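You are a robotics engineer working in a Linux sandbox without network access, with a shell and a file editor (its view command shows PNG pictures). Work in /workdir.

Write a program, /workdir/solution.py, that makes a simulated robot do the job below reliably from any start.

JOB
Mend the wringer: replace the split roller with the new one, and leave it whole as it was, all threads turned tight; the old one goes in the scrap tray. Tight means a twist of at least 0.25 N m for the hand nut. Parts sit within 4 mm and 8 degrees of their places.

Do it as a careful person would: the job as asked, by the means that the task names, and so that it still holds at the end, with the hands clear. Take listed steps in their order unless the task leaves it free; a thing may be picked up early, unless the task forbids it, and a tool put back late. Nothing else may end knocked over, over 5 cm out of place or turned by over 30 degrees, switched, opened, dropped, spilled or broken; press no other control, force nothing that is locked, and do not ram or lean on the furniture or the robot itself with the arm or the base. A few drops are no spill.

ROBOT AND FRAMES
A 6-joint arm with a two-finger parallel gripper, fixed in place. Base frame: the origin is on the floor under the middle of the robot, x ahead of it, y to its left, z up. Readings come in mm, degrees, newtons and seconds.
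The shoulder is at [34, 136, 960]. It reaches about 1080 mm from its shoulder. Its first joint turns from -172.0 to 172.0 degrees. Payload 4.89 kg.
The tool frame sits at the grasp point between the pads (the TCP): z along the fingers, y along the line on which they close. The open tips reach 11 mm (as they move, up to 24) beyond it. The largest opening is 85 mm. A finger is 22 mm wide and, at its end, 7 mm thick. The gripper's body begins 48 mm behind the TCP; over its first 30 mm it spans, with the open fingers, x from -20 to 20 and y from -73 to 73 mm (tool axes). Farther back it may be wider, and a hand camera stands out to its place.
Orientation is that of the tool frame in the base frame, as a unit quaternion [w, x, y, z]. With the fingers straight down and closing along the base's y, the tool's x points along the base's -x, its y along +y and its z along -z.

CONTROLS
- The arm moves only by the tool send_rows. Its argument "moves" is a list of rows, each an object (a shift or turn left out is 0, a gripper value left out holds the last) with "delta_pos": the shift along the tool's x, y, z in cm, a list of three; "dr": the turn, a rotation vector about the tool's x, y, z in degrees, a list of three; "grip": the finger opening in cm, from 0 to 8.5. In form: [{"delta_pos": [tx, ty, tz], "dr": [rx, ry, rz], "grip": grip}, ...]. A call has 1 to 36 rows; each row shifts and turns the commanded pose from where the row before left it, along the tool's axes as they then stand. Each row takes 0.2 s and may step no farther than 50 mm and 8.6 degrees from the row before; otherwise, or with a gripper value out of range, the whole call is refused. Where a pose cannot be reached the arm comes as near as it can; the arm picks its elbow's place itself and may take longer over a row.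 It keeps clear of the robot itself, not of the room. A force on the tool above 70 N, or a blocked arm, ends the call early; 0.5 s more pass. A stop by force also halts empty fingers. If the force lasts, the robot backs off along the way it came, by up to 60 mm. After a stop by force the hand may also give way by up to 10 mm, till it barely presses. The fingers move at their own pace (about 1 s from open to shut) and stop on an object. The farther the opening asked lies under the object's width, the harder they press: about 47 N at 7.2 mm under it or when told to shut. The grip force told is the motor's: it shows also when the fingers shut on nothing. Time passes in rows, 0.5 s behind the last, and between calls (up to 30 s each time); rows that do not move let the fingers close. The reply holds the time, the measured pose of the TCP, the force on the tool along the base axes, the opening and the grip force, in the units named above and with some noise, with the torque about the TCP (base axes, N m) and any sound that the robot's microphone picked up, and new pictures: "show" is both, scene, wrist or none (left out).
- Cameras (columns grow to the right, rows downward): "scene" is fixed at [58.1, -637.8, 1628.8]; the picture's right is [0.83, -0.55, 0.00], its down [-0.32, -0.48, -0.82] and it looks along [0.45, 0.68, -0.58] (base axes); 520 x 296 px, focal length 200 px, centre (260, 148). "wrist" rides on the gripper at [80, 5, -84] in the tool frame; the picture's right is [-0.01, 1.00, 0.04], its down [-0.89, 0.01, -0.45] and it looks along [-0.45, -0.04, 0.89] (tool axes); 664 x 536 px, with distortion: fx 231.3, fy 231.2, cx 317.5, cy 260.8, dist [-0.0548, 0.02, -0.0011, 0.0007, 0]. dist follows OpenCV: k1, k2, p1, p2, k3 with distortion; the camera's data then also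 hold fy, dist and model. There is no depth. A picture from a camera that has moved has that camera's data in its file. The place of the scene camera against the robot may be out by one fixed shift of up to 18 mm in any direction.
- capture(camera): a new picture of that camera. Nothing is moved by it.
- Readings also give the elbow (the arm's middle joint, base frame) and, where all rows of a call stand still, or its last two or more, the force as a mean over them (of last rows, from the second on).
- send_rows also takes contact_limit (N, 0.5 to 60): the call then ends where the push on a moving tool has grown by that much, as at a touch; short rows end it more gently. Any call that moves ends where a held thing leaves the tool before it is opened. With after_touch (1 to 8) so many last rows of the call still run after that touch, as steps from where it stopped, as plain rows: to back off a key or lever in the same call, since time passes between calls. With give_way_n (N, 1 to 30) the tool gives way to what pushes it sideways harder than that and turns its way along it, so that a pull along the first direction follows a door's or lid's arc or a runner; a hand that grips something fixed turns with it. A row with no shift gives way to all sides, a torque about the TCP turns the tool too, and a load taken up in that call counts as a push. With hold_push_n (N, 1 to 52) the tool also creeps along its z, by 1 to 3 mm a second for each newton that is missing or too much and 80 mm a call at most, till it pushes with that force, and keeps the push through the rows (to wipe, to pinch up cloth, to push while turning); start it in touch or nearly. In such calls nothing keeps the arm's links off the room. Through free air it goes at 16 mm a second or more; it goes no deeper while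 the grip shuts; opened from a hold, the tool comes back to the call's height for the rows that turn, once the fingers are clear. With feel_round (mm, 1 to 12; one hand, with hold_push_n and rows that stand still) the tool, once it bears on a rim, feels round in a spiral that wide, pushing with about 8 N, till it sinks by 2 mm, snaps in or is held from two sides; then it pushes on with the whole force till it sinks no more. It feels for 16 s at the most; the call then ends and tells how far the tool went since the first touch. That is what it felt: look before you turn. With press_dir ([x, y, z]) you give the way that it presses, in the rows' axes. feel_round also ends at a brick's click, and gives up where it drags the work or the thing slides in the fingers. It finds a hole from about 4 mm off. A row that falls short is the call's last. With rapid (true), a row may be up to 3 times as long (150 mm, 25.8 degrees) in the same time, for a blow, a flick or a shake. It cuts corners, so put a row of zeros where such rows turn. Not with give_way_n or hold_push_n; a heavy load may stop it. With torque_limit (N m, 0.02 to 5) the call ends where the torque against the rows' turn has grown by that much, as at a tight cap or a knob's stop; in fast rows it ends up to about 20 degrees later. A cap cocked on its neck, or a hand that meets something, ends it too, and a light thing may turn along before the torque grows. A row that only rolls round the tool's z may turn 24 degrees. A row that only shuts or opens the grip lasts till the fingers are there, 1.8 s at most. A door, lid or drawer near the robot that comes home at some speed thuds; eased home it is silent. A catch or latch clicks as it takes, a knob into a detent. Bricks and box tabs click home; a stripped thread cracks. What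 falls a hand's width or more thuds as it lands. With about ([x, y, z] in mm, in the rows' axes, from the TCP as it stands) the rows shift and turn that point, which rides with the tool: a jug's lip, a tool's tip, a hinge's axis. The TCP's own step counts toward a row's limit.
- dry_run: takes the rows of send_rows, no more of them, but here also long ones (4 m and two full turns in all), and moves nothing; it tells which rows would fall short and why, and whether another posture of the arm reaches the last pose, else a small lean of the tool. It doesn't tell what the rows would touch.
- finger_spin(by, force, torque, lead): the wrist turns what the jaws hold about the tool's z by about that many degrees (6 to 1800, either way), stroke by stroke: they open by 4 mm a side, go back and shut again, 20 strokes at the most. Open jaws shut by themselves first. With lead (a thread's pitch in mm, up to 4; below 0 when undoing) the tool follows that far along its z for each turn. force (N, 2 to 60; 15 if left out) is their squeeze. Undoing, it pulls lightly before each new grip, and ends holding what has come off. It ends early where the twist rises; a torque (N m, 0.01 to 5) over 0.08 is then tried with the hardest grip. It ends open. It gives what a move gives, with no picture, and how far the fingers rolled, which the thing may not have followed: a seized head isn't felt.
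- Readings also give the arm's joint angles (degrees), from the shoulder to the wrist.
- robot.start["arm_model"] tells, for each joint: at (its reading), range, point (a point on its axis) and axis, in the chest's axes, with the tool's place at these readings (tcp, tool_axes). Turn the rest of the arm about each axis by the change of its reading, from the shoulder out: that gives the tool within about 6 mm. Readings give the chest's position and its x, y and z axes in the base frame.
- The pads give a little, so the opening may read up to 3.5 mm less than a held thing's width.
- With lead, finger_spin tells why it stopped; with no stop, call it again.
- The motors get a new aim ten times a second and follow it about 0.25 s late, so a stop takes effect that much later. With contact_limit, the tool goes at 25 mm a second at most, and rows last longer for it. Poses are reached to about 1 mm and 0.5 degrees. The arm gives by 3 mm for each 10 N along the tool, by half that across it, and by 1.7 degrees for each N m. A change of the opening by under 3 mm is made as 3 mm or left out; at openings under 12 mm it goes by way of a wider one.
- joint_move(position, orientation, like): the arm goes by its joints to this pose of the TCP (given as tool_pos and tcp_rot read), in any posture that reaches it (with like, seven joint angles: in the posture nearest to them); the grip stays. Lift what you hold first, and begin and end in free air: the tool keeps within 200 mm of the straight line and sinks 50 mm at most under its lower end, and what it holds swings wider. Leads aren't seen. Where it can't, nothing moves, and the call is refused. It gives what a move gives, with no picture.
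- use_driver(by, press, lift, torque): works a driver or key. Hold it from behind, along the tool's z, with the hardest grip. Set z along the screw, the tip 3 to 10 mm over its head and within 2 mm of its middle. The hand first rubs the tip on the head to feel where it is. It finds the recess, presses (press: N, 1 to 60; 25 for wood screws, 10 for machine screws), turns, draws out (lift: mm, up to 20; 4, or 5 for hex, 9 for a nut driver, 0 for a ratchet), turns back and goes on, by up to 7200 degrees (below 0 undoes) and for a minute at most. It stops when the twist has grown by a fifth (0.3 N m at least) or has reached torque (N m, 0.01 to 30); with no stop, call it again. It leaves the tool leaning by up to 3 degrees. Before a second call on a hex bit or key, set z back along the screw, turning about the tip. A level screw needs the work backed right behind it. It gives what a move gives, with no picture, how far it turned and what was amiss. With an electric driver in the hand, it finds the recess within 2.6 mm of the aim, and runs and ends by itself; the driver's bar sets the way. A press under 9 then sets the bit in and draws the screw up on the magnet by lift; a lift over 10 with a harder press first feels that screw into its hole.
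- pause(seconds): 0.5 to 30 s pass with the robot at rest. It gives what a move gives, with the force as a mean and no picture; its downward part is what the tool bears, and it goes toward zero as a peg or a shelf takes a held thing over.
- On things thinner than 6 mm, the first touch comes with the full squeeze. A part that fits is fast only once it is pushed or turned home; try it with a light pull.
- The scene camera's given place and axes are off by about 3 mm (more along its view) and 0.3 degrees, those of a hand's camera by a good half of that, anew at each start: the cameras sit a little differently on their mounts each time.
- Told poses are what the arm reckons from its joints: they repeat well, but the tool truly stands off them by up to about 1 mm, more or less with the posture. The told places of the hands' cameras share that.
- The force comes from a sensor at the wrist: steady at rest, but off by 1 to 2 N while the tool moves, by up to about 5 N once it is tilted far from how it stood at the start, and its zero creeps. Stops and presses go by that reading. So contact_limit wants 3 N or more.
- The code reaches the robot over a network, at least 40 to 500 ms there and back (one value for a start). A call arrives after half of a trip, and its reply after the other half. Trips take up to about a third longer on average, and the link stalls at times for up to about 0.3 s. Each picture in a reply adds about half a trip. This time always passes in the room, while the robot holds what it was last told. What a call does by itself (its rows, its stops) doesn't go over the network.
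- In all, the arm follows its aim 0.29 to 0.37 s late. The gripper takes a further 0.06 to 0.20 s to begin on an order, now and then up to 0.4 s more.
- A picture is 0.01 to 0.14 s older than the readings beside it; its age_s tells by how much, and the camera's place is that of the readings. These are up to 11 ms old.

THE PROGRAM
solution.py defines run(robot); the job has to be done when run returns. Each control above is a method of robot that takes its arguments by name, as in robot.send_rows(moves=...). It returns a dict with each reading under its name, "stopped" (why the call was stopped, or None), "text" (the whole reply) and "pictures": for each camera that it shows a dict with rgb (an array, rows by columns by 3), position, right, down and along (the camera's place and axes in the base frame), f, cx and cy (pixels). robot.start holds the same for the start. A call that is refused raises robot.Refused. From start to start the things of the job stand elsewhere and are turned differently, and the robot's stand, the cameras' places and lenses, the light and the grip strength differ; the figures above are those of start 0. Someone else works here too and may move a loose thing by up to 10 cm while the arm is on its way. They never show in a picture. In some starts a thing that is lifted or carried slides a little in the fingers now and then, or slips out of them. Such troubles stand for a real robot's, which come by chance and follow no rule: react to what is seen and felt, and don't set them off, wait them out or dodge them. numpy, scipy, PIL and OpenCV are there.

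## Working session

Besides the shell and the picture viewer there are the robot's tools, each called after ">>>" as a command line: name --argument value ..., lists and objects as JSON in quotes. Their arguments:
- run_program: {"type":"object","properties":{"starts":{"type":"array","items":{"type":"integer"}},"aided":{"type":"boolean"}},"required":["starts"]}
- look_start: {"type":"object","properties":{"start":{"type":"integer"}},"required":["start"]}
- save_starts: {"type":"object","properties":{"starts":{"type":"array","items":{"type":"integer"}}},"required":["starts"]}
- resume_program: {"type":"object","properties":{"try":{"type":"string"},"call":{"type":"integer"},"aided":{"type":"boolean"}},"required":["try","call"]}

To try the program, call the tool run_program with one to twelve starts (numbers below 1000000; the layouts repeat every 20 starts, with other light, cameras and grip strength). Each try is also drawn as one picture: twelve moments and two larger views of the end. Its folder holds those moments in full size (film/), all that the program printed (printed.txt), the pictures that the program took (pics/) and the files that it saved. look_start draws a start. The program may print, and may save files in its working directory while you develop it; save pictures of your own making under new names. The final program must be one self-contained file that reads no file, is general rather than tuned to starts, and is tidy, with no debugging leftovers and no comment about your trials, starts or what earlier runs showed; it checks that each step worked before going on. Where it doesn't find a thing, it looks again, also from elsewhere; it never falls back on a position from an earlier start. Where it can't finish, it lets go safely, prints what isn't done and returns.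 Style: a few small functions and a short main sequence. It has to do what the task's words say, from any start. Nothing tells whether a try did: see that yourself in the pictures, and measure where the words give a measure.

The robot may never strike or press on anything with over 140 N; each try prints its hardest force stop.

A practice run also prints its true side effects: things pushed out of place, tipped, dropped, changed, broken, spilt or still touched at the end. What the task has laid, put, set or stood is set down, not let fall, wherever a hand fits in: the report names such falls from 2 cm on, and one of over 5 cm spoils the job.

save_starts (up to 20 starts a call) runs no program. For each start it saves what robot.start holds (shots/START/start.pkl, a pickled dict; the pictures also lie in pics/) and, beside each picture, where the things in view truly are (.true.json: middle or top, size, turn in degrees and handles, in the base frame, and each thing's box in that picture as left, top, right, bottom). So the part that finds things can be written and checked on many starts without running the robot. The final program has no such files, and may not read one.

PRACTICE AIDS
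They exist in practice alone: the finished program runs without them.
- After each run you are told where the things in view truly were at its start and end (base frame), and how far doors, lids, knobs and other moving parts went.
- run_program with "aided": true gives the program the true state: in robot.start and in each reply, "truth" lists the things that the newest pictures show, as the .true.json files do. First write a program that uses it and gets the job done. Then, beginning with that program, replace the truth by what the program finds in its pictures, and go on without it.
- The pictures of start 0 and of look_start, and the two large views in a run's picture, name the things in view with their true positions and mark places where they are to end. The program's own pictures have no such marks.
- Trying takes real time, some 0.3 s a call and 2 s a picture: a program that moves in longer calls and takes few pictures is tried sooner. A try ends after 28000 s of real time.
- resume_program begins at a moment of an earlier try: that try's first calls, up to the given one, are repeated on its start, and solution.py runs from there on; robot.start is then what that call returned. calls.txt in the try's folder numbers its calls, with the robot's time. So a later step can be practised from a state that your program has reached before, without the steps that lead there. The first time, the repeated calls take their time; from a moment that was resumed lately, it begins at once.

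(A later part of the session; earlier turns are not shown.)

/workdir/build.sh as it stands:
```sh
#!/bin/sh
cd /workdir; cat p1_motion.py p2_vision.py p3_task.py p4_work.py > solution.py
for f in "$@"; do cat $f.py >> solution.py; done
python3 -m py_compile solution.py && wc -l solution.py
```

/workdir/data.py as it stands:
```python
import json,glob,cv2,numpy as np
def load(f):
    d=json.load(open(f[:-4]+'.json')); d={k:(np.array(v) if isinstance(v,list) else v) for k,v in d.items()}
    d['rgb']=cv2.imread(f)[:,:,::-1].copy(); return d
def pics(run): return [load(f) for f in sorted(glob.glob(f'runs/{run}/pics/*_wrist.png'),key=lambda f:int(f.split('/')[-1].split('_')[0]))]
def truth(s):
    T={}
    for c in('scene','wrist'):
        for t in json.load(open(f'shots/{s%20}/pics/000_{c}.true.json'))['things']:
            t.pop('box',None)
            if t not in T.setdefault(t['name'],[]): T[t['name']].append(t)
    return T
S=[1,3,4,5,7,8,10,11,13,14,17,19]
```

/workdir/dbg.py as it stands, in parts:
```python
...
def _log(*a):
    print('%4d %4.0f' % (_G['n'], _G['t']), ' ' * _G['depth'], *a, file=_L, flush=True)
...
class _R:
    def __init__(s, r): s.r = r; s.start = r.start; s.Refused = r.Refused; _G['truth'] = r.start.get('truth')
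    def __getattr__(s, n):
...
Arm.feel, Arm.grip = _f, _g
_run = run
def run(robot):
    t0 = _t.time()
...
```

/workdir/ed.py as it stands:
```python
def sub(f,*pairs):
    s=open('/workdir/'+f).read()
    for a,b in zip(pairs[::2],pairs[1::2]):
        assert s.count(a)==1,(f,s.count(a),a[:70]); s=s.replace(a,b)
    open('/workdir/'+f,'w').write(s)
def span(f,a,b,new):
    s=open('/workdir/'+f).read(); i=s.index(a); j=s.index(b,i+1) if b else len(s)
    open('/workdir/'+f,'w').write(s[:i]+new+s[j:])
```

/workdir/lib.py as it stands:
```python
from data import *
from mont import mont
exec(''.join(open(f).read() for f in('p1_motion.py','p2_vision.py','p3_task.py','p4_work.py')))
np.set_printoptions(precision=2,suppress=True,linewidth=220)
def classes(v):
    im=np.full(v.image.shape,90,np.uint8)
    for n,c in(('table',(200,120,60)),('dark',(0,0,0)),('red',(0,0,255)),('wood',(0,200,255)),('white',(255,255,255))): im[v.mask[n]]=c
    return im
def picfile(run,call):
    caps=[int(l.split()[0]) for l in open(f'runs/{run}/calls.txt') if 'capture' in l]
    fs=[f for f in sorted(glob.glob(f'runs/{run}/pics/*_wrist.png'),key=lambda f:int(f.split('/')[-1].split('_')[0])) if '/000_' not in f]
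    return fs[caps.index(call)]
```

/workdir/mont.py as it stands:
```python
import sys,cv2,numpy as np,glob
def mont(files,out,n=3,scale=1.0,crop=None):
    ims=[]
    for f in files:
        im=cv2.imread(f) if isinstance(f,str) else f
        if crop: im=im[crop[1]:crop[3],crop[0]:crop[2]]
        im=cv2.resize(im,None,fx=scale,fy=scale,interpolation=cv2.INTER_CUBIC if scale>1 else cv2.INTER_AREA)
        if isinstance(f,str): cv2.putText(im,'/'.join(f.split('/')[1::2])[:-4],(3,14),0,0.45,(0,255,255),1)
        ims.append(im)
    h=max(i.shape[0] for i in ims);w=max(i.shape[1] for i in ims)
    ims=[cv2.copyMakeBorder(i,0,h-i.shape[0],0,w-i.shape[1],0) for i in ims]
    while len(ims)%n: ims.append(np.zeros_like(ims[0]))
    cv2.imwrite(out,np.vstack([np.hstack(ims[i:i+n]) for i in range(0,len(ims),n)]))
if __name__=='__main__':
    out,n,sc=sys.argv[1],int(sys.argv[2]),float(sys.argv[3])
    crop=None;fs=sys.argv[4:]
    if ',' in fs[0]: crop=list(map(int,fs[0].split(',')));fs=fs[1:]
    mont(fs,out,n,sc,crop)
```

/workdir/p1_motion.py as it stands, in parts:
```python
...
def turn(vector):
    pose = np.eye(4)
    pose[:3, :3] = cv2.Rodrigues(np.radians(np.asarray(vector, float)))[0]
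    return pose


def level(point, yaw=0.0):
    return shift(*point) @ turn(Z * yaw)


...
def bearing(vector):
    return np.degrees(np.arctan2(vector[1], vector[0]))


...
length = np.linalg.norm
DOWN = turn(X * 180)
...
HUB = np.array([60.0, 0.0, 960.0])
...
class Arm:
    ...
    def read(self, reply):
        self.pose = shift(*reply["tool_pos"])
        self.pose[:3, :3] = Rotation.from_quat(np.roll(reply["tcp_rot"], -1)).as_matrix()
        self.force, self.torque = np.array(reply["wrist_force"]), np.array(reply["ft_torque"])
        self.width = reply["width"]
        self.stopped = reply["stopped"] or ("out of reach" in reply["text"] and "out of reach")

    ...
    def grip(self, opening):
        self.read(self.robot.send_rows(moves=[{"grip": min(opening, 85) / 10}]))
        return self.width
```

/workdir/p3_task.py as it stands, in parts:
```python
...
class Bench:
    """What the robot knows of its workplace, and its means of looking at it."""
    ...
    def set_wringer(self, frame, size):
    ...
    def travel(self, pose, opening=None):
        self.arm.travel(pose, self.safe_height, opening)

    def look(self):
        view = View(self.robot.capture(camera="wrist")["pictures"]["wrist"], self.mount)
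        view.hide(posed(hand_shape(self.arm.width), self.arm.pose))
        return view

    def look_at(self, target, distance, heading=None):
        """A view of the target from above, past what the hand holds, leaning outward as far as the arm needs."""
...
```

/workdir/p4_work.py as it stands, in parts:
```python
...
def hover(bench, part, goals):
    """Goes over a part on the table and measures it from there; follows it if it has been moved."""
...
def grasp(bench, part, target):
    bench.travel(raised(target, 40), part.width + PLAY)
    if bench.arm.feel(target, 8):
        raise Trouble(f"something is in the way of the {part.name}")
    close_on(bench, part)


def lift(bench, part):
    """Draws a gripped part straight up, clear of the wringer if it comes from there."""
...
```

```bash
cd /workdir
t(){ echo "== $1"; grep -v "grip 0" runs/014_start$1/log.txt | grep -B$2 -m1 TROUBLE | head -n $3 | cut -c1-150; }; t 2 3 4; t 8 2 3; t 14 4 5; tail -n 3 runs/014_start14/log.txt|cut -c1-200; t 15 4 5; t 17 24 12; t 18 23 12; grep -h "wringer k" runs/014_*/log.txt | awk 'NR%2==0' | cut -c10-120
```

```text
== 2
  94  238   feel (8,) False [ 0.5  0.3 -0.2] [0.5 0.5 0.5] w 48.8
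  96  241   STOP stopped in row 7: the held thing left the tool; the commanded pose is now the measured one 0.0
  96  241   feel (25,) True [  0.6   0.5 -18.8] [-0.1  0.6 -0.2] w 0.0
  96  241   TROUBLE park the top bar does not come up
== 8
 188  486   TEXT out of reach, approached as far as the arm can: row 15 (row 15: joint 3 at its end (1 is at the shoulder); short by 6.0 mm and 0.0 de
 188  486   feel (25,) True [ -0.7   0.3 -43.9] [ 0.4 -0.5 -1.9] w 26.8
 188  486   TROUBLE park the bearing block does not come up
== 14
  48  115   feel (25,) False [0. 0. 0.] [-0.2 -0.3 -0.7] w 28.0
  48  115   > set_down hand nut
  49  120    STOP stopped in row 23: the held thing left the tool; the commanded pose is now the measured one 0.0
  49  120    TEXT heard: thud
  49  120    TROUBLE set_down a move was stopped (stopped in row 23: the held thing left the tool; the commanded pose is now the measured one)
  49  120    TROUBLE set_down a move was stopped (stopped in row 23: the held thing left the tool; the commanded pose is now the measured one)
  49  120   TROUBLE park a move was stopped (stopped in row 23: the held thing left the tool; the commanded pose is now the measured one)
  53  124  END real 89 cpu 2
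== 15
 213  628   feel (8,) False [-0.4  0.5  0.5] [ 0.   0.2 -0.1] w 49.9
 215  632   feel (25,) False [-0.1  0.6  0.7] [ 0.   0.3 -3.4] w 33.9
 215  632   > lower_in top bar
 216  634    STOP stopped in row 5: the held thing left the tool; the commanded pose is now the measured one 0.0
 216  634    TROUBLE lower_in a move was stopped (stopped in row 5: the held thing left the tool; the commanded pose is now the measured one)
== 17
 160  386    fit#9 [-0.2  1.   2.1 -0.  -0.  -0.6] q0.61 new roller err [33.1 24.6  1.8] yaw 0.4
 160  386   grip [ -2.2   0.   12.7  -0.  -10.    0. ] tool z [ 0.14  0.1  -0.98] [-75.  70. 460.]
 162  396   fit#10 [-6.6 -0.3  0.2 -0.   0.  -0.1] q0.70 new roller err [27.9 20.5  2. ] yaw 0.3
 164  400   feel (8,) False [ 0. -1.  0.] [-0.2 -0.3  0.8] w 56.5
 166  403   feel (25,) False [ 0.  -0.2 -0.3] [-0.9 -0.2 -5.8] w 39.5
 166  403   > lower_in new roller
 168  407    fit#11 [-0.   0.1 -1.6  0.   0.2 -0.1] q0.62 new roller err [30.2 18.3 -0.8] yaw -0.5
 171  420    feel (12, 2.5) True [ 0.3 -0.6 22.8] [ 0.6 -0.9 -3.7] w 39.5
 174  424    feel (12, 2.5) True [ 0.9 -1.  22.3] [-1.   0.1 -2.7] w 39.5
 177  428    feel (12, 2.5) True [ 0.4 -0.6 23. ] [ 0.4  1.7 -1.2] w 39.5
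 180  432    feel (12, 2.5) True [ 0.3 -0.6 23.2] [ 1.2  0.8 -1.7] w 39.5
 183  437    feel (12, 2.5) True [-0.7 -0.2 22.6] [-1.1  2.  -3.1] w 39.5
== 18
 316  761    feel (12, 2.5) False [-0.7 -0.5  4.5] [-4.5 -3.2  7.8] w 35.1
 317  762    feel (6, 1.5) True [-1.7 -1.9 12.3] [-2.4 -4.4 -0.2] w 35.1
 320  767    feel (12, 2.5) False [ 0.2  1.4 -0.7] [-0.1  2.9 -1.3] w 35.1
 321  768    feel (6, 1.5) True [ 0.2  1.3 12.3] [-2.   2.1  0.3] w 35.1
 324  772    feel (12, 2.5) False [ 0.2 -0.3  5.8] [-1.7 -0.6 10.3] w 35.1
 325  774    feel (6, 1.5) True [ 0.2 -0.3 18.8] [-0.4 -0.8 -0.8] w 35.1
 328  779    feel (12, 2.5) True [ 0.1 -0.1  5.9] [-0.7 -1.2 -0.2] w 35.1
 331  784    feel (12, 2.5) False [-0.  -1.7 -0.8] [-2.5 -3.  -1. ] w 35.1
 332  784    feel (6, 1.5) True [-0.  -1.7 12.2] [-1.8 -2.3 -2.5] w 35.1
 335  788    feel (12, 2.5) False [ 0.8 -0.2  4.4] [ 3.  -2.3  7.2] w 35.1
 336  790    feel (6, 1.5) True [ 2.4 -0.6 12.2] [ 4.  -2.4 -1.6] w 35.1
 339  794    feel (12, 2.5) False [-0.3 -0.4  5.8] [-3.2 -3.7  8.4] w 35.1
  wringer k0.872 top bar err [ 0.6  0.3 -8.2] yaw 0.5 expect z -7.9 [ 0.8  1.3 -2.9  0.1  0.4 -0. ]
  wringer k0.918 top bar err [-0.4  1.1 -8.6] yaw -0.3 expect z -8.3 [ 1.   0.7  0.8  0.1  0.1 -0.1]
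  wringer k0.858 top bar err [-0.4 -0.6 -7.4] yaw 0.4 expect z -7.7 [ 0.6 -1.3  2.5  0.2  0.1 -0. ]
  wringer k1.065 top bar err [ 0.9 -0.2 -9.8] yaw 0.1 expect z -9.6 [ 1.6 -1.1 -0.6  0.1 -0.3  0.1]
  wringer k0.890 top bar err [ 0.4  0.7 -7.5] yaw 0.1 expect z -8.0 [ 1.3 -0.7  0.9 -0.2  0.2  0. ]
  wringer k0.955 top bar err [-0.6 -0.  -8.8] yaw -0.4 expect z -8.6 [ 1.6 -1.   3.6  0.   0.  -0. ]
  wringer k1.094 top bar err [-0.1  0.6 -9.2] yaw -0.4 expect z -9.8 [ 2.  -0.3  3.5  0.2 -0.1 -0. ]
  wringer k1.037 top bar err [ 1.3  0.9 -8.7] yaw 0.3 expect z -9.3 [ 2.3 -1.   5.3  0.   0.1 -0.1]
  wringer k0.934 top bar err [-0.3  0.7 -8.6] yaw -0.2 expect z -8.4 [ 1.7 -2.4  1.9  0.1  0.2 -0.1]
  wringer k0.944 top bar err [ 0.1  0.1 -9.4] yaw 0.3 expect z -8.5 [ 1.1 -0.5 -0.   0.  -0.1 -0.2]
  wringer k1.051 top bar err [ 0.2 -0.1 -9.1] yaw -0.2 expect z -9.5 [ 1.5 -0.4  3.2  0.1  0.2 -0.2]
  wringer k0.988 top bar err [ 0.6  0.3 -9.3] yaw -0.3 expect z -8.9 [ 1.7  0.8  0.4  0.1 -0.1  0.1]
```

```bash
cd /workdir && rm -f v/a.png; sed -n '/put_in hand nut/,$p' runs/014_start18/log.txt | grep -E "fit|feel \((12|6)" | head -n 9 | cut -c1-140; ls runs/014_start14/pics | tail -n 6 | tr '\n' ' '; python3 - <<'EOF'
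from lib import *
fs=[picfile('014_start14',53),'runs/014_start17/f160_9.jpg','runs/014_start17/f162_10.jpg']+sorted(glob.glob('runs/014_start18/f*.jpg'))[-1:]+['runs/014_start17/f168_11.jpg',picfile('014_start15',220)]
mont(fs,'v/a.png',3,.78)
EOF
```

```text
 275  688   fit#18 [ 0.8 -0.   0.8  0.   0.   0.3] q0.99 hand nut err [-0.1 -0.1 -9.2] yaw -1.1
 281  701    fit#19 [ 0.6 -0.3  0.1  0.   0.2  0. ] q0.78 hand nut err [-0.7  0.7 -9.6] yaw -1.3
 283  705    feel (12, 2.5) False [-0.2  0.   0.6] [-1.1 -0.6 -0.7] w 35.9
 284  706    feel (6, 1.5) True [-0.9 -0.2 11.7] [-1.8 -1.6 -0.7] w 35.9
 287  711    feel (12, 2.5) False [ 0.8 -0.6 -0.2] [ 3.  -1.8 -1.2] w 35.9
 288  712    feel (6, 1.5) True [ 1.2 -0.4 11.3] [ 3.8 -2.5  0.6] w 35.9
 292  721   fit#20 [-0.5 -0.5  1.   0.   0.   0.4] q1.00 hand nut err [ 0.5  1.2 -9. ] yaw 19.0
 298  734    fit#21 [ 0.2  0.   0.   0.   2.7 -0. ] q0.53 hand nut err [-0.   0.6 -8.4] yaw 18.5
 300  738    feel (12, 2.5) False [-1.1  0.1 -0.6] [-9.   1.8  0.4] w 35.1
069_wrist.json 069_wrist.png 072_wrist.json 072_wrist.png 073_scene.json 073_scene.png 
```

View /workdir/v/a.png

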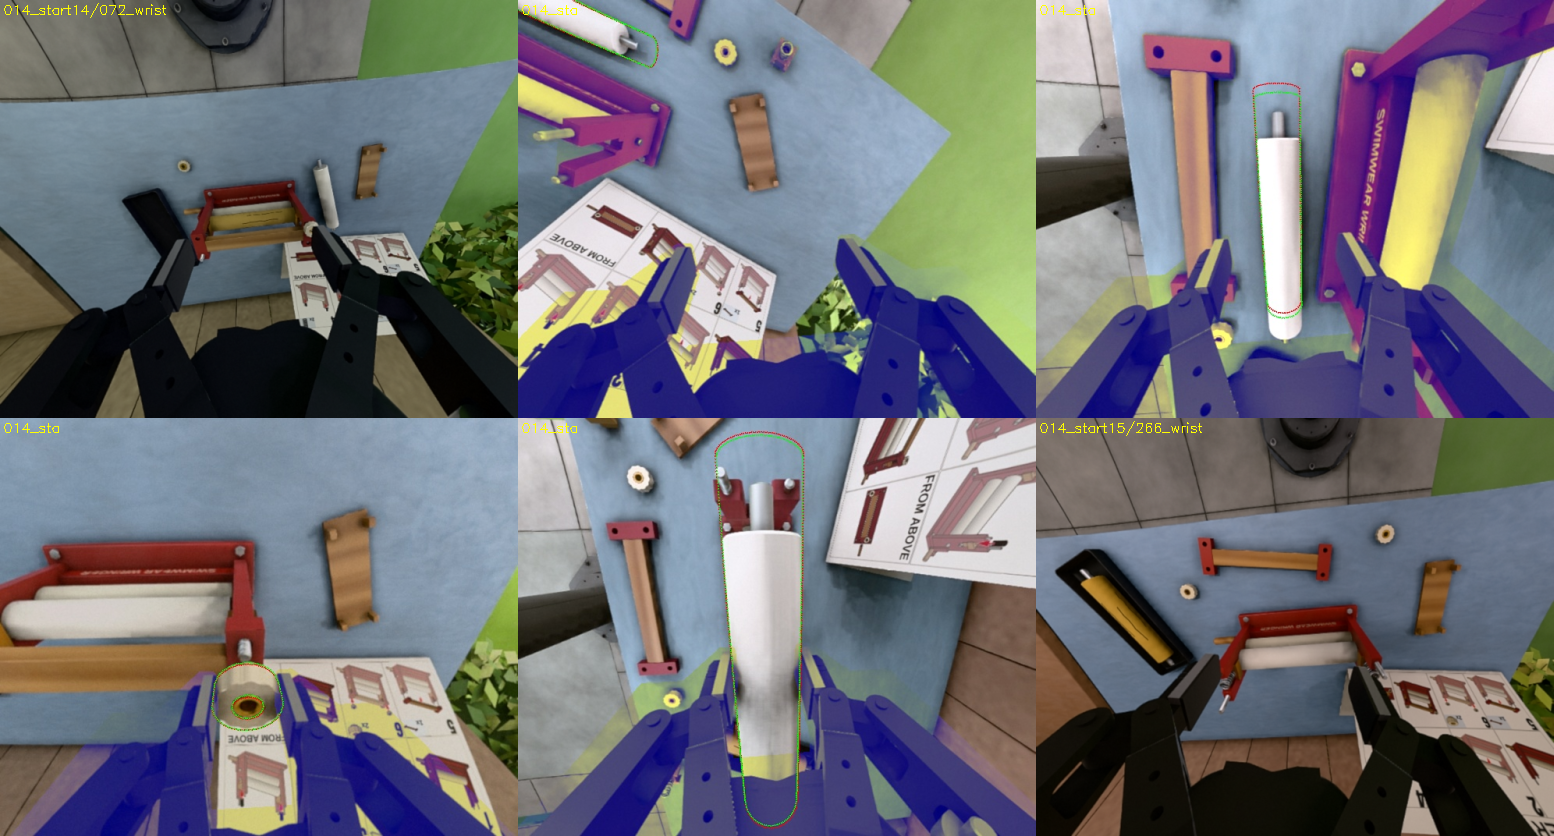

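```bash
cd /workdir && python3 - <<'EOF'
import re,glob
for f in sorted(glob.glob('runs/01[34]_*/log.txt')):
    L=open(f).read()
    if 'put_in hand nut' not in L: continue
    k=float(re.search(r'wringer k([\d.]+)',L)[1]); out=[]
    for seg in L.split('> lower_in hand nut')[1:]:
        m=re.findall(r'feel \(6, 1.5\) True \[\s*\S+\s+\S+\s+([-\d.]+)',seg.split('>')[0]); out.append((round(float(m[0])-8+6.3*k,1),seg.split('>')[0].count('feel (12')))
    t=[(s.count('grip 0'),re.findall(r'grip [1-9]\d .*tq before (\S+)',s)) for s in L.split('> tighten')[1:]]
    u=[s.split('> set_down')[0].count('grip 0') for s in L.split('> park hand nut')[1:]]
    print(f[5:-8],k,out,'undo',u,'tight',t)
EOF
sed -n '/> tighten/,$p' runs/014_start7/log.txt | head -n 14 | cut -c1-200
```

```text
013_start10 1.128 [(8.0, 1), (7.9, 1)] undo [6, 6] tight [(8, ['0.64']), (8, ['0.73'])]
014_start1 0.872 [(6.0, 1), (6.2, 1)] undo [5, 5] tight [(7, ['-0.22', '0.49']), (7, ['-0.21', '0.49'])]
014_start11 0.918 [(6.5, 1), (6.6, 1)] undo [5, 6] tight [(7, ['-0.22', '0.54']), (7, ['-0.19', '0.49'])]
014_start16 0.89 [(5.4, 1), (5.6, 1)] undo [6, 6] tight [(9, ['-0.17', '0.54']), (9, ['0.48'])]
014_start18 1.094 [(10.6, 2), (11.3, 17)] undo [8, 8] tight []
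014_start3 0.934 [(6.9, 1), (7.5, 1)] undo [13, 6] tight [(9, ['-0.23', '0.73']), (16, ['0.17', '-0.28', '0.83'])]
014_start6 0.944 [(8.8, 1), (9.0, 1)] undo [7, 6] tight [(9, ['-0.19', '0.68']), (9, ['-0.19', '0.54'])]
014_start7 1.051 [(7.7, 1), (8.3, 1)] undo [7, 5] tight [(8, ['-0.25', '0.69']), (8, ['-0.22', '0.64'])]
 248  652  > tighten hand nut
 250  661   feel (8,) False [ 0.  -0.5 -0.3] [0.1 0.3 0.6] w 50.3
 251  663   grip 0 34.3 [1.5 0.8 1. ] tq before 0.0
 255  675   grip 0 33.7 [2.  0.9 0.6] tq before -0.02
 259  686   grip 0 34.0 [2.3 1.2 0.6] tq before -0.01
 263  698   grip 0 34.3 [1.1 0.2 0.2] tq before -0.01
 267  710   grip 0 34.3 [0.3 0.8 0. ] tq before -0.02
 272  728   grip 0 34.3 [0.  0.2 0.5] tq before -0.01
 277  746   grip 0 33.7 [1.4 0.3 0.4] tq before -0.02
 278  752   STOP stopped in row 23: the torque grew by the amount asked; the commanded pose is now the measured one 33.7
 279  753   grip 51 51.3 [0. 0. 0.] tq before -0.25
 281  758   grip 0 34.0 [-0.1  0.7  0.3] tq before -0.01
 284  762   grip 51 50.3 [ 0.1  0.1 -0.5] tq before 0.69
 285  764  > tighten hand nut
```

```bash
cd /workdir && grep -c "> find" runs/01[34]*/log.txt | tr '\n' ' '
cat > x1.py <<'EOF'

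def _run(robot):
    b=Bench(robot); arm=b.arm; k=.925
    b.set_wringer(level([601,-58,888-198*k],-96.6),k)
    def true(name,near): return min((np.array(t['centre'],float) for t in _G['truth'] if t['name']==name),key=lambda c:length(c-near))
    def shots(p):
        b.look_at(p,400)
        b.travel(level(p+Z*100,bearing(HUB-p))@DOWN,85); b.look()
    b.look_at(np.array([603,-233,712.]),400); b.look_at(np.array([603,-233,712.]),400,-97)
    shots(np.array([366,-256,725.]))
    bl=b.blocks[1]; bl.pose=level([427,229,b.table],-96-90); bl.fitted=False
    hover(b,bl,[bl.home]); grasp(b,bl,bl.pose@bl.grip); lift(b,bl)
    b.travel(level([470,290,b.table+100],200)@DOWN@turn([25,-20,0])); arm.grip(85); b.held=None
    b.look_at(np.array([470,290,712.]),400)
    ps=[true(n,[470,290,712]) for n in('bearing block','pressure spring')]; _log(ps)
    for p in ps: shots(p)
    n=b.nuts[1]; n.pose=level([476,168,b.table]); n.fitted=False
    hover(b,n,[n.home]); grasp(b,n,n.pose@n.grip); lift(b,n)
    b.travel(level([450,170,b.table+110],180)@DOWN@turn([50,0,0])); arm.grip(85); b.held=None
    b.look_at(np.array([450,170,712.]),400); shots(true('hand nut',[450,170,712]))
EOF
./build.sh dbg x1
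```

```text
runs/013_start1/log.txt:1 runs/013_start10/log.txt:3 runs/013_start3/log.txt:3 runs/013_start4/log.txt:2 runs/013_start5/log.txt:3 runs/013_start8/log.txt:0 runs/014_start1/log.txt:3 runs/014_start11/log.txt:3 runs/014_start14/log.txt:0 runs/014_start15/log.txt:3 runs/014_start16/log.txt:3 runs/014_start17/log.txt:3 runs/014_start18/log.txt:3 runs/014_start2/log.txt:0 runs/014_start3/log.txt:3 runs/014_start6/log.txt:3 runs/014_start7/log.txt:3 runs/014_start8/log.txt:0 1040 solution.py
```

>>> resume_program --try "013_start5" --call 178 --aided true

```text
start 5: the program ran to its end; ended at 396 s after 0 calls; force stops 0; side effects: none; picture: runs/015_start5/film.png
truly, at the start (base frame, mm): new roller middle [795.0, -99.0, 724.0], turned -124.0 degrees; bearing block middle [614.0, 57.0, 837.0], turned -97.0 degrees; bearing block middle [588.0, -173.0, 837.0], turned -97.0 degrees; top bar middle [601.0, -58.0, 888.0], turned -97.0 degrees; hand nut middle [591.0, 60.0, 905.0], turned -97.0 degrees; hand nut middle [611.0, -176.0, 905.0], turned -97.0 degrees; split roller middle [601.0, -58.0, 810.0], turned -97.0 degrees; wring scrap top [522.0, -358.0, 708.0], turned -67.0 degrees; wringer crank middle [600.0, -70.0, 769.0], turned to 0.0 degrees (shut 0.0, open 360.0)
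truly, at the end (base frame, mm): new roller middle [600.0, -59.0, 810.0], turned 83.0 degrees; bearing block middle [427.0, 229.0, 725.0], turned -96.0 degrees; pressure spring middle [427.0, 229.0, 753.0], turned -96.0 degrees; bearing block middle [366.0, -256.0, 725.0], turned -98.0 degrees; top bar middle [420.0, -12.0, 713.0], turned -97.0 degrees; hand nut middle [476.0, 168.0, 713.0], turned -48.0 degrees; hand nut middle [434.0, -200.0, 713.0], turned -53.0 degrees; split roller middle [531.0, -373.0, 728.0], turned 23.0 degrees; wring scrap top [522.0, -358.0, 708.0], turned -67.0 degrees; scrap tray middle [522.0, -358.0, 718.0], turned -67.0 degrees; wringer crank middle [600.0, -70.0, 769.0], turned to 0.0 degrees (shut 0.0, open 360.0)
truly, parts that move: wringer crank turns from 0 (shut) to 360 (open) degrees: 0 at the start, 0 to 0 on the way, 0 at the end
Traceback (most recent call last):
  File "solution.py", line 1013, in run
    try: _run(_R(robot))
         ~~~~^^^^^^^^^^^
  File "solution.py", line 1023, in _run
    b=Bench(robot); arm=b.arm; k=.925
  File "solution.py", line 537, in __init__
    self.camera = inverse(self.arm.pose) @ View(robot.start["pictures"]["wrist"]).eye
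                                                ~~~~~~~~~~~~~~~~~~~~~~~^^^^^^^^^
KeyError: 'wrist'
```

```bash
cd /workdir && python3 - <<'EOF'
from ed import *
sub('dbg.py',"s.Refused = r.Refused; _G['truth'] = r.start.get('truth')","s.Refused = r.Refused; _G['truth'] = r.start.get('truth'); s.fix()\n    def fix(s):\n        if 'wrist' not in s.start.get('pictures', {}) or 'tool_pos' not in s.start: s.start = s.send_rows(moves=[{}], show='wrist')",
"_run = run\n","""import pickle as _pk, base64 as _b64
def _save(name):
    f = globals()[name]
    def g(*a):
        b = next(x for x in a if isinstance(x, Bench))
        if _G['depth'] == 0: _pk.dump(({k: v for k, v in vars(b).items() if k in ('frame', 'size', 'mount')}, [{k: v for k, v in vars(p).items() if k in ('pose', 'home', 'fitted', 'rest')} for p in b.parts + [b.tray]]), open('state%d.pkl' % _G['n'], 'wb'))
        return f(*a)
    globals()[name] = g
for _n in ('park', 'scrap', 'put_in', 'tighten'): _save(_n)
def _restore(robot, text):
    d, ps = _pk.loads(_b64.b64decode(text)); b = _G['bench'] = Bench(robot); b.mount = d['mount']; b.set_wringer(d['frame'], d['size'])
    for p, v in zip(b.parts + [b.tray], ps): vars(p).update(v)
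    return b
_run = run
""")
EOF
./build.sh dbg x1
```

```text
1055 solution.py
```

>>> resume_program --try "013_start5" --call 178 --aided true

```text
start 5: the program ran to its end; ended at 412 s after 9 calls; force stops 0; side effects: none; picture: runs/016_start5/film.png
truly, at the start (base frame, mm): new roller middle [795.0, -99.0, 724.0], turned -124.0 degrees; bearing block middle [614.0, 57.0, 837.0], turned -97.0 degrees; bearing block middle [588.0, -173.0, 837.0], turned -97.0 degrees; top bar middle [601.0, -58.0, 888.0], turned -97.0 degrees; hand nut middle [591.0, 60.0, 905.0], turned -97.0 degrees; hand nut middle [611.0, -176.0, 905.0], turned -97.0 degrees; split roller middle [601.0, -58.0, 810.0], turned -97.0 degrees; wring scrap top [522.0, -358.0, 708.0], turned -67.0 degrees; wringer crank middle [600.0, -70.0, 769.0], turned to 0.0 degrees (shut 0.0, open 360.0)
truly, at the end (base frame, mm): new roller middle [600.0, -59.0, 810.0], turned 83.0 degrees; bearing block middle [366.0, -256.0, 725.0], turned -98.0 degrees; top bar middle [420.0, -12.0, 713.0], turned -97.0 degrees; hand nut middle [434.0, -200.0, 713.0], turned -53.0 degrees; split roller middle [531.0, -373.0, 728.0], turned 23.0 degrees; wring scrap top [522.0, -358.0, 708.0], turned -67.0 degrees; scrap tray middle [522.0, -358.0, 718.0], turned -67.0 degrees; wringer crank middle [600.0, -70.0, 769.0], turned to 0.0 degrees (shut 0.0, open 360.0)
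truly, parts that move: wringer crank turns from 0 (shut) to 360 (open) degrees: 0 at the start, 0 to 0 on the way, 0 at the end
all last):
  File "solution.py", line 1028, in run
    try: _run(_R(robot))
         ~~~~^^^^^^^^^^^
  File "solution.py", line 1047, in _run
    hover(b,bl,[bl.home]); grasp(b,bl,bl.pose@bl.grip); lift(b,bl)
    ~~~~~^^^^^^^^^^^^^^^^
  File "solution.py", line 720, in hover
    choose_grip(bench, part, goals)
    ~~~~~~~~~~~^^^^^^^^^^^^^^^^^^^^
  File "solution.py", line 982, in g
    try: r = f(*a, **k)
             ~^^^^^^^^^
  File "solution.py", line 714, in choose_grip
    raise Trouble(f"the hand can't get at the {part.name}")
<run_path>.Trouble: the hand can't get at the bearing block
```

```bash
cd /workdir && python3 - <<'EOF'
from ed import *
sub('x1.py',"""    b.look_at(np.array([603,-233,712.]),400); b.look_at(np.array([603,-233,712.]),400,-97)
    shots(np.array([366,-256,725.]))
""","    b.parts=[]\n")
EOF
./build.sh dbg x1
```

```text
1054 solution.py
```

>>> resume_program --try "013_start5" --call 178 --aided true

```text
start 5: the program ran to its end; ended at 424 s after 15 calls; force stops 0; side effects: wring spring0 on the floor; picture: runs/017_start5/film.png
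truly, at the start (base frame, mm): new roller middle [795.0, -99.0, 724.0], turned -124.0 degrees; bearing block middle [614.0, 57.0, 837.0], turned -97.0 degrees; bearing block middle [588.0, -173.0, 837.0], turned -97.0 degrees; top bar middle [601.0, -58.0, 888.0], turned -97.0 degrees; hand nut middle [591.0, 60.0, 905.0], turned -97.0 degrees; hand nut middle [611.0, -176.0, 905.0], turned -97.0 degrees; split roller middle [601.0, -58.0, 810.0], turned -97.0 degrees; wring scrap top [522.0, -358.0, 708.0], turned -67.0 degrees; wringer crank middle [600.0, -70.0, 769.0], turned to 0.0 degrees (shut 0.0, open 360.0)
truly, at the end (base frame, mm): new roller middle [600.0, -59.0, 810.0], turned 83.0 degrees; bearing block middle [472.0, 296.0, 717.0], turned -40.0 degrees; pressure spring middle [192.0, 163.0, 2.0], turned 84.0 degrees; bearing block middle [366.0, -256.0, 725.0], turned -98.0 degrees; top bar middle [420.0, -12.0, 713.0], turned -97.0 degrees; hand nut middle [476.0, 168.0, 713.0], turned -48.0 degrees; hand nut middle [434.0, -200.0, 713.0], turned -53.0 degrees; split roller middle [531.0, -373.0, 728.0], turned 23.0 degrees; wring scrap top [522.0, -358.0, 708.0], turned -67.0 degrees; roller cradle middle [604.0, 286.0, 717.0], turned 123.0 degrees; leaflet middle [820.0, 245.0, 838.0], turned -99.0 degrees; wringer crank middle [600.0, -70.0, 769.0], turned to 0.0 degrees (shut 0.0, open 360.0)
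truly, parts that move: wringer crank turns from 0 (shut) to 360 (open) degrees: 0 at the start, 0 to 0 on the way, 0 at the end
Traceback (most recent call last):
  File "solution.py", line 1028, in run
    try: _run(_R(robot))
         ~~~~^^^^^^^^^^^
  File "solution.py", line 1050, in _run
    for p in ps: shots(p)
                 ~~~~~^^^
  File "solution.py", line 1042, in shots
    b.look_at(p,400)
    ~~~~~~~~~^^^^^^^
  File "solution.py", line 577, in look_at
    raise Trouble("a place can't be looked at")
<run_path>.Trouble: a place can't be looked at
```

```bash
cd /workdir && rm -f v/a.png; python3 mont.py v/a.png 5 1.5 215,110,425,310 runs/016_start5/pics/*wrist.png runs/017_start5/pics/*wrist.png; cut -c1-200 runs/017_start5/log.txt | grep -v feel
```

```text
   1  397  grip [-7.   0.  45.4 -0.  -6.   0. ] tool z [-0.1   0.01 -0.99] [ 12.  18. 341.]
   3  402  fit#1 [ 1.   2.1  0.3  0.  -0.  -0.9] q0.84 bearing block err [ -1.3  -2.  -19.8] yaw -0.9
   6  407  grip 0 25.2 [0.3 0.2 0.8] tq before 0.02
   9  416  TEXT heard: thud, thud
  10  420  TEXT heard: thud
  11  420  [array([472., 296., 717.]), array([192., 163.,   2.])]
  15  424  Traceback (most recent call last):
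  File "solution.py", line 1028, in run
    try: _run(_R(robot))
         ~~~~^^^^^^^^^^^
  File "solution.py", line 1050, in _run
    for p in ps: shots(p)
                 ~~~~~^^^
  File "solution.py", line 1042, in shots
    b.look_at(p,400)
    ~~~~~~~~~^^^^^^^
  File "solution.py", line 577, in look_at
    raise Trouble("a place can't be looked at")
<run_path>.Trouble: a place can't be looked at

  15  424  END real 28 cpu 1
```

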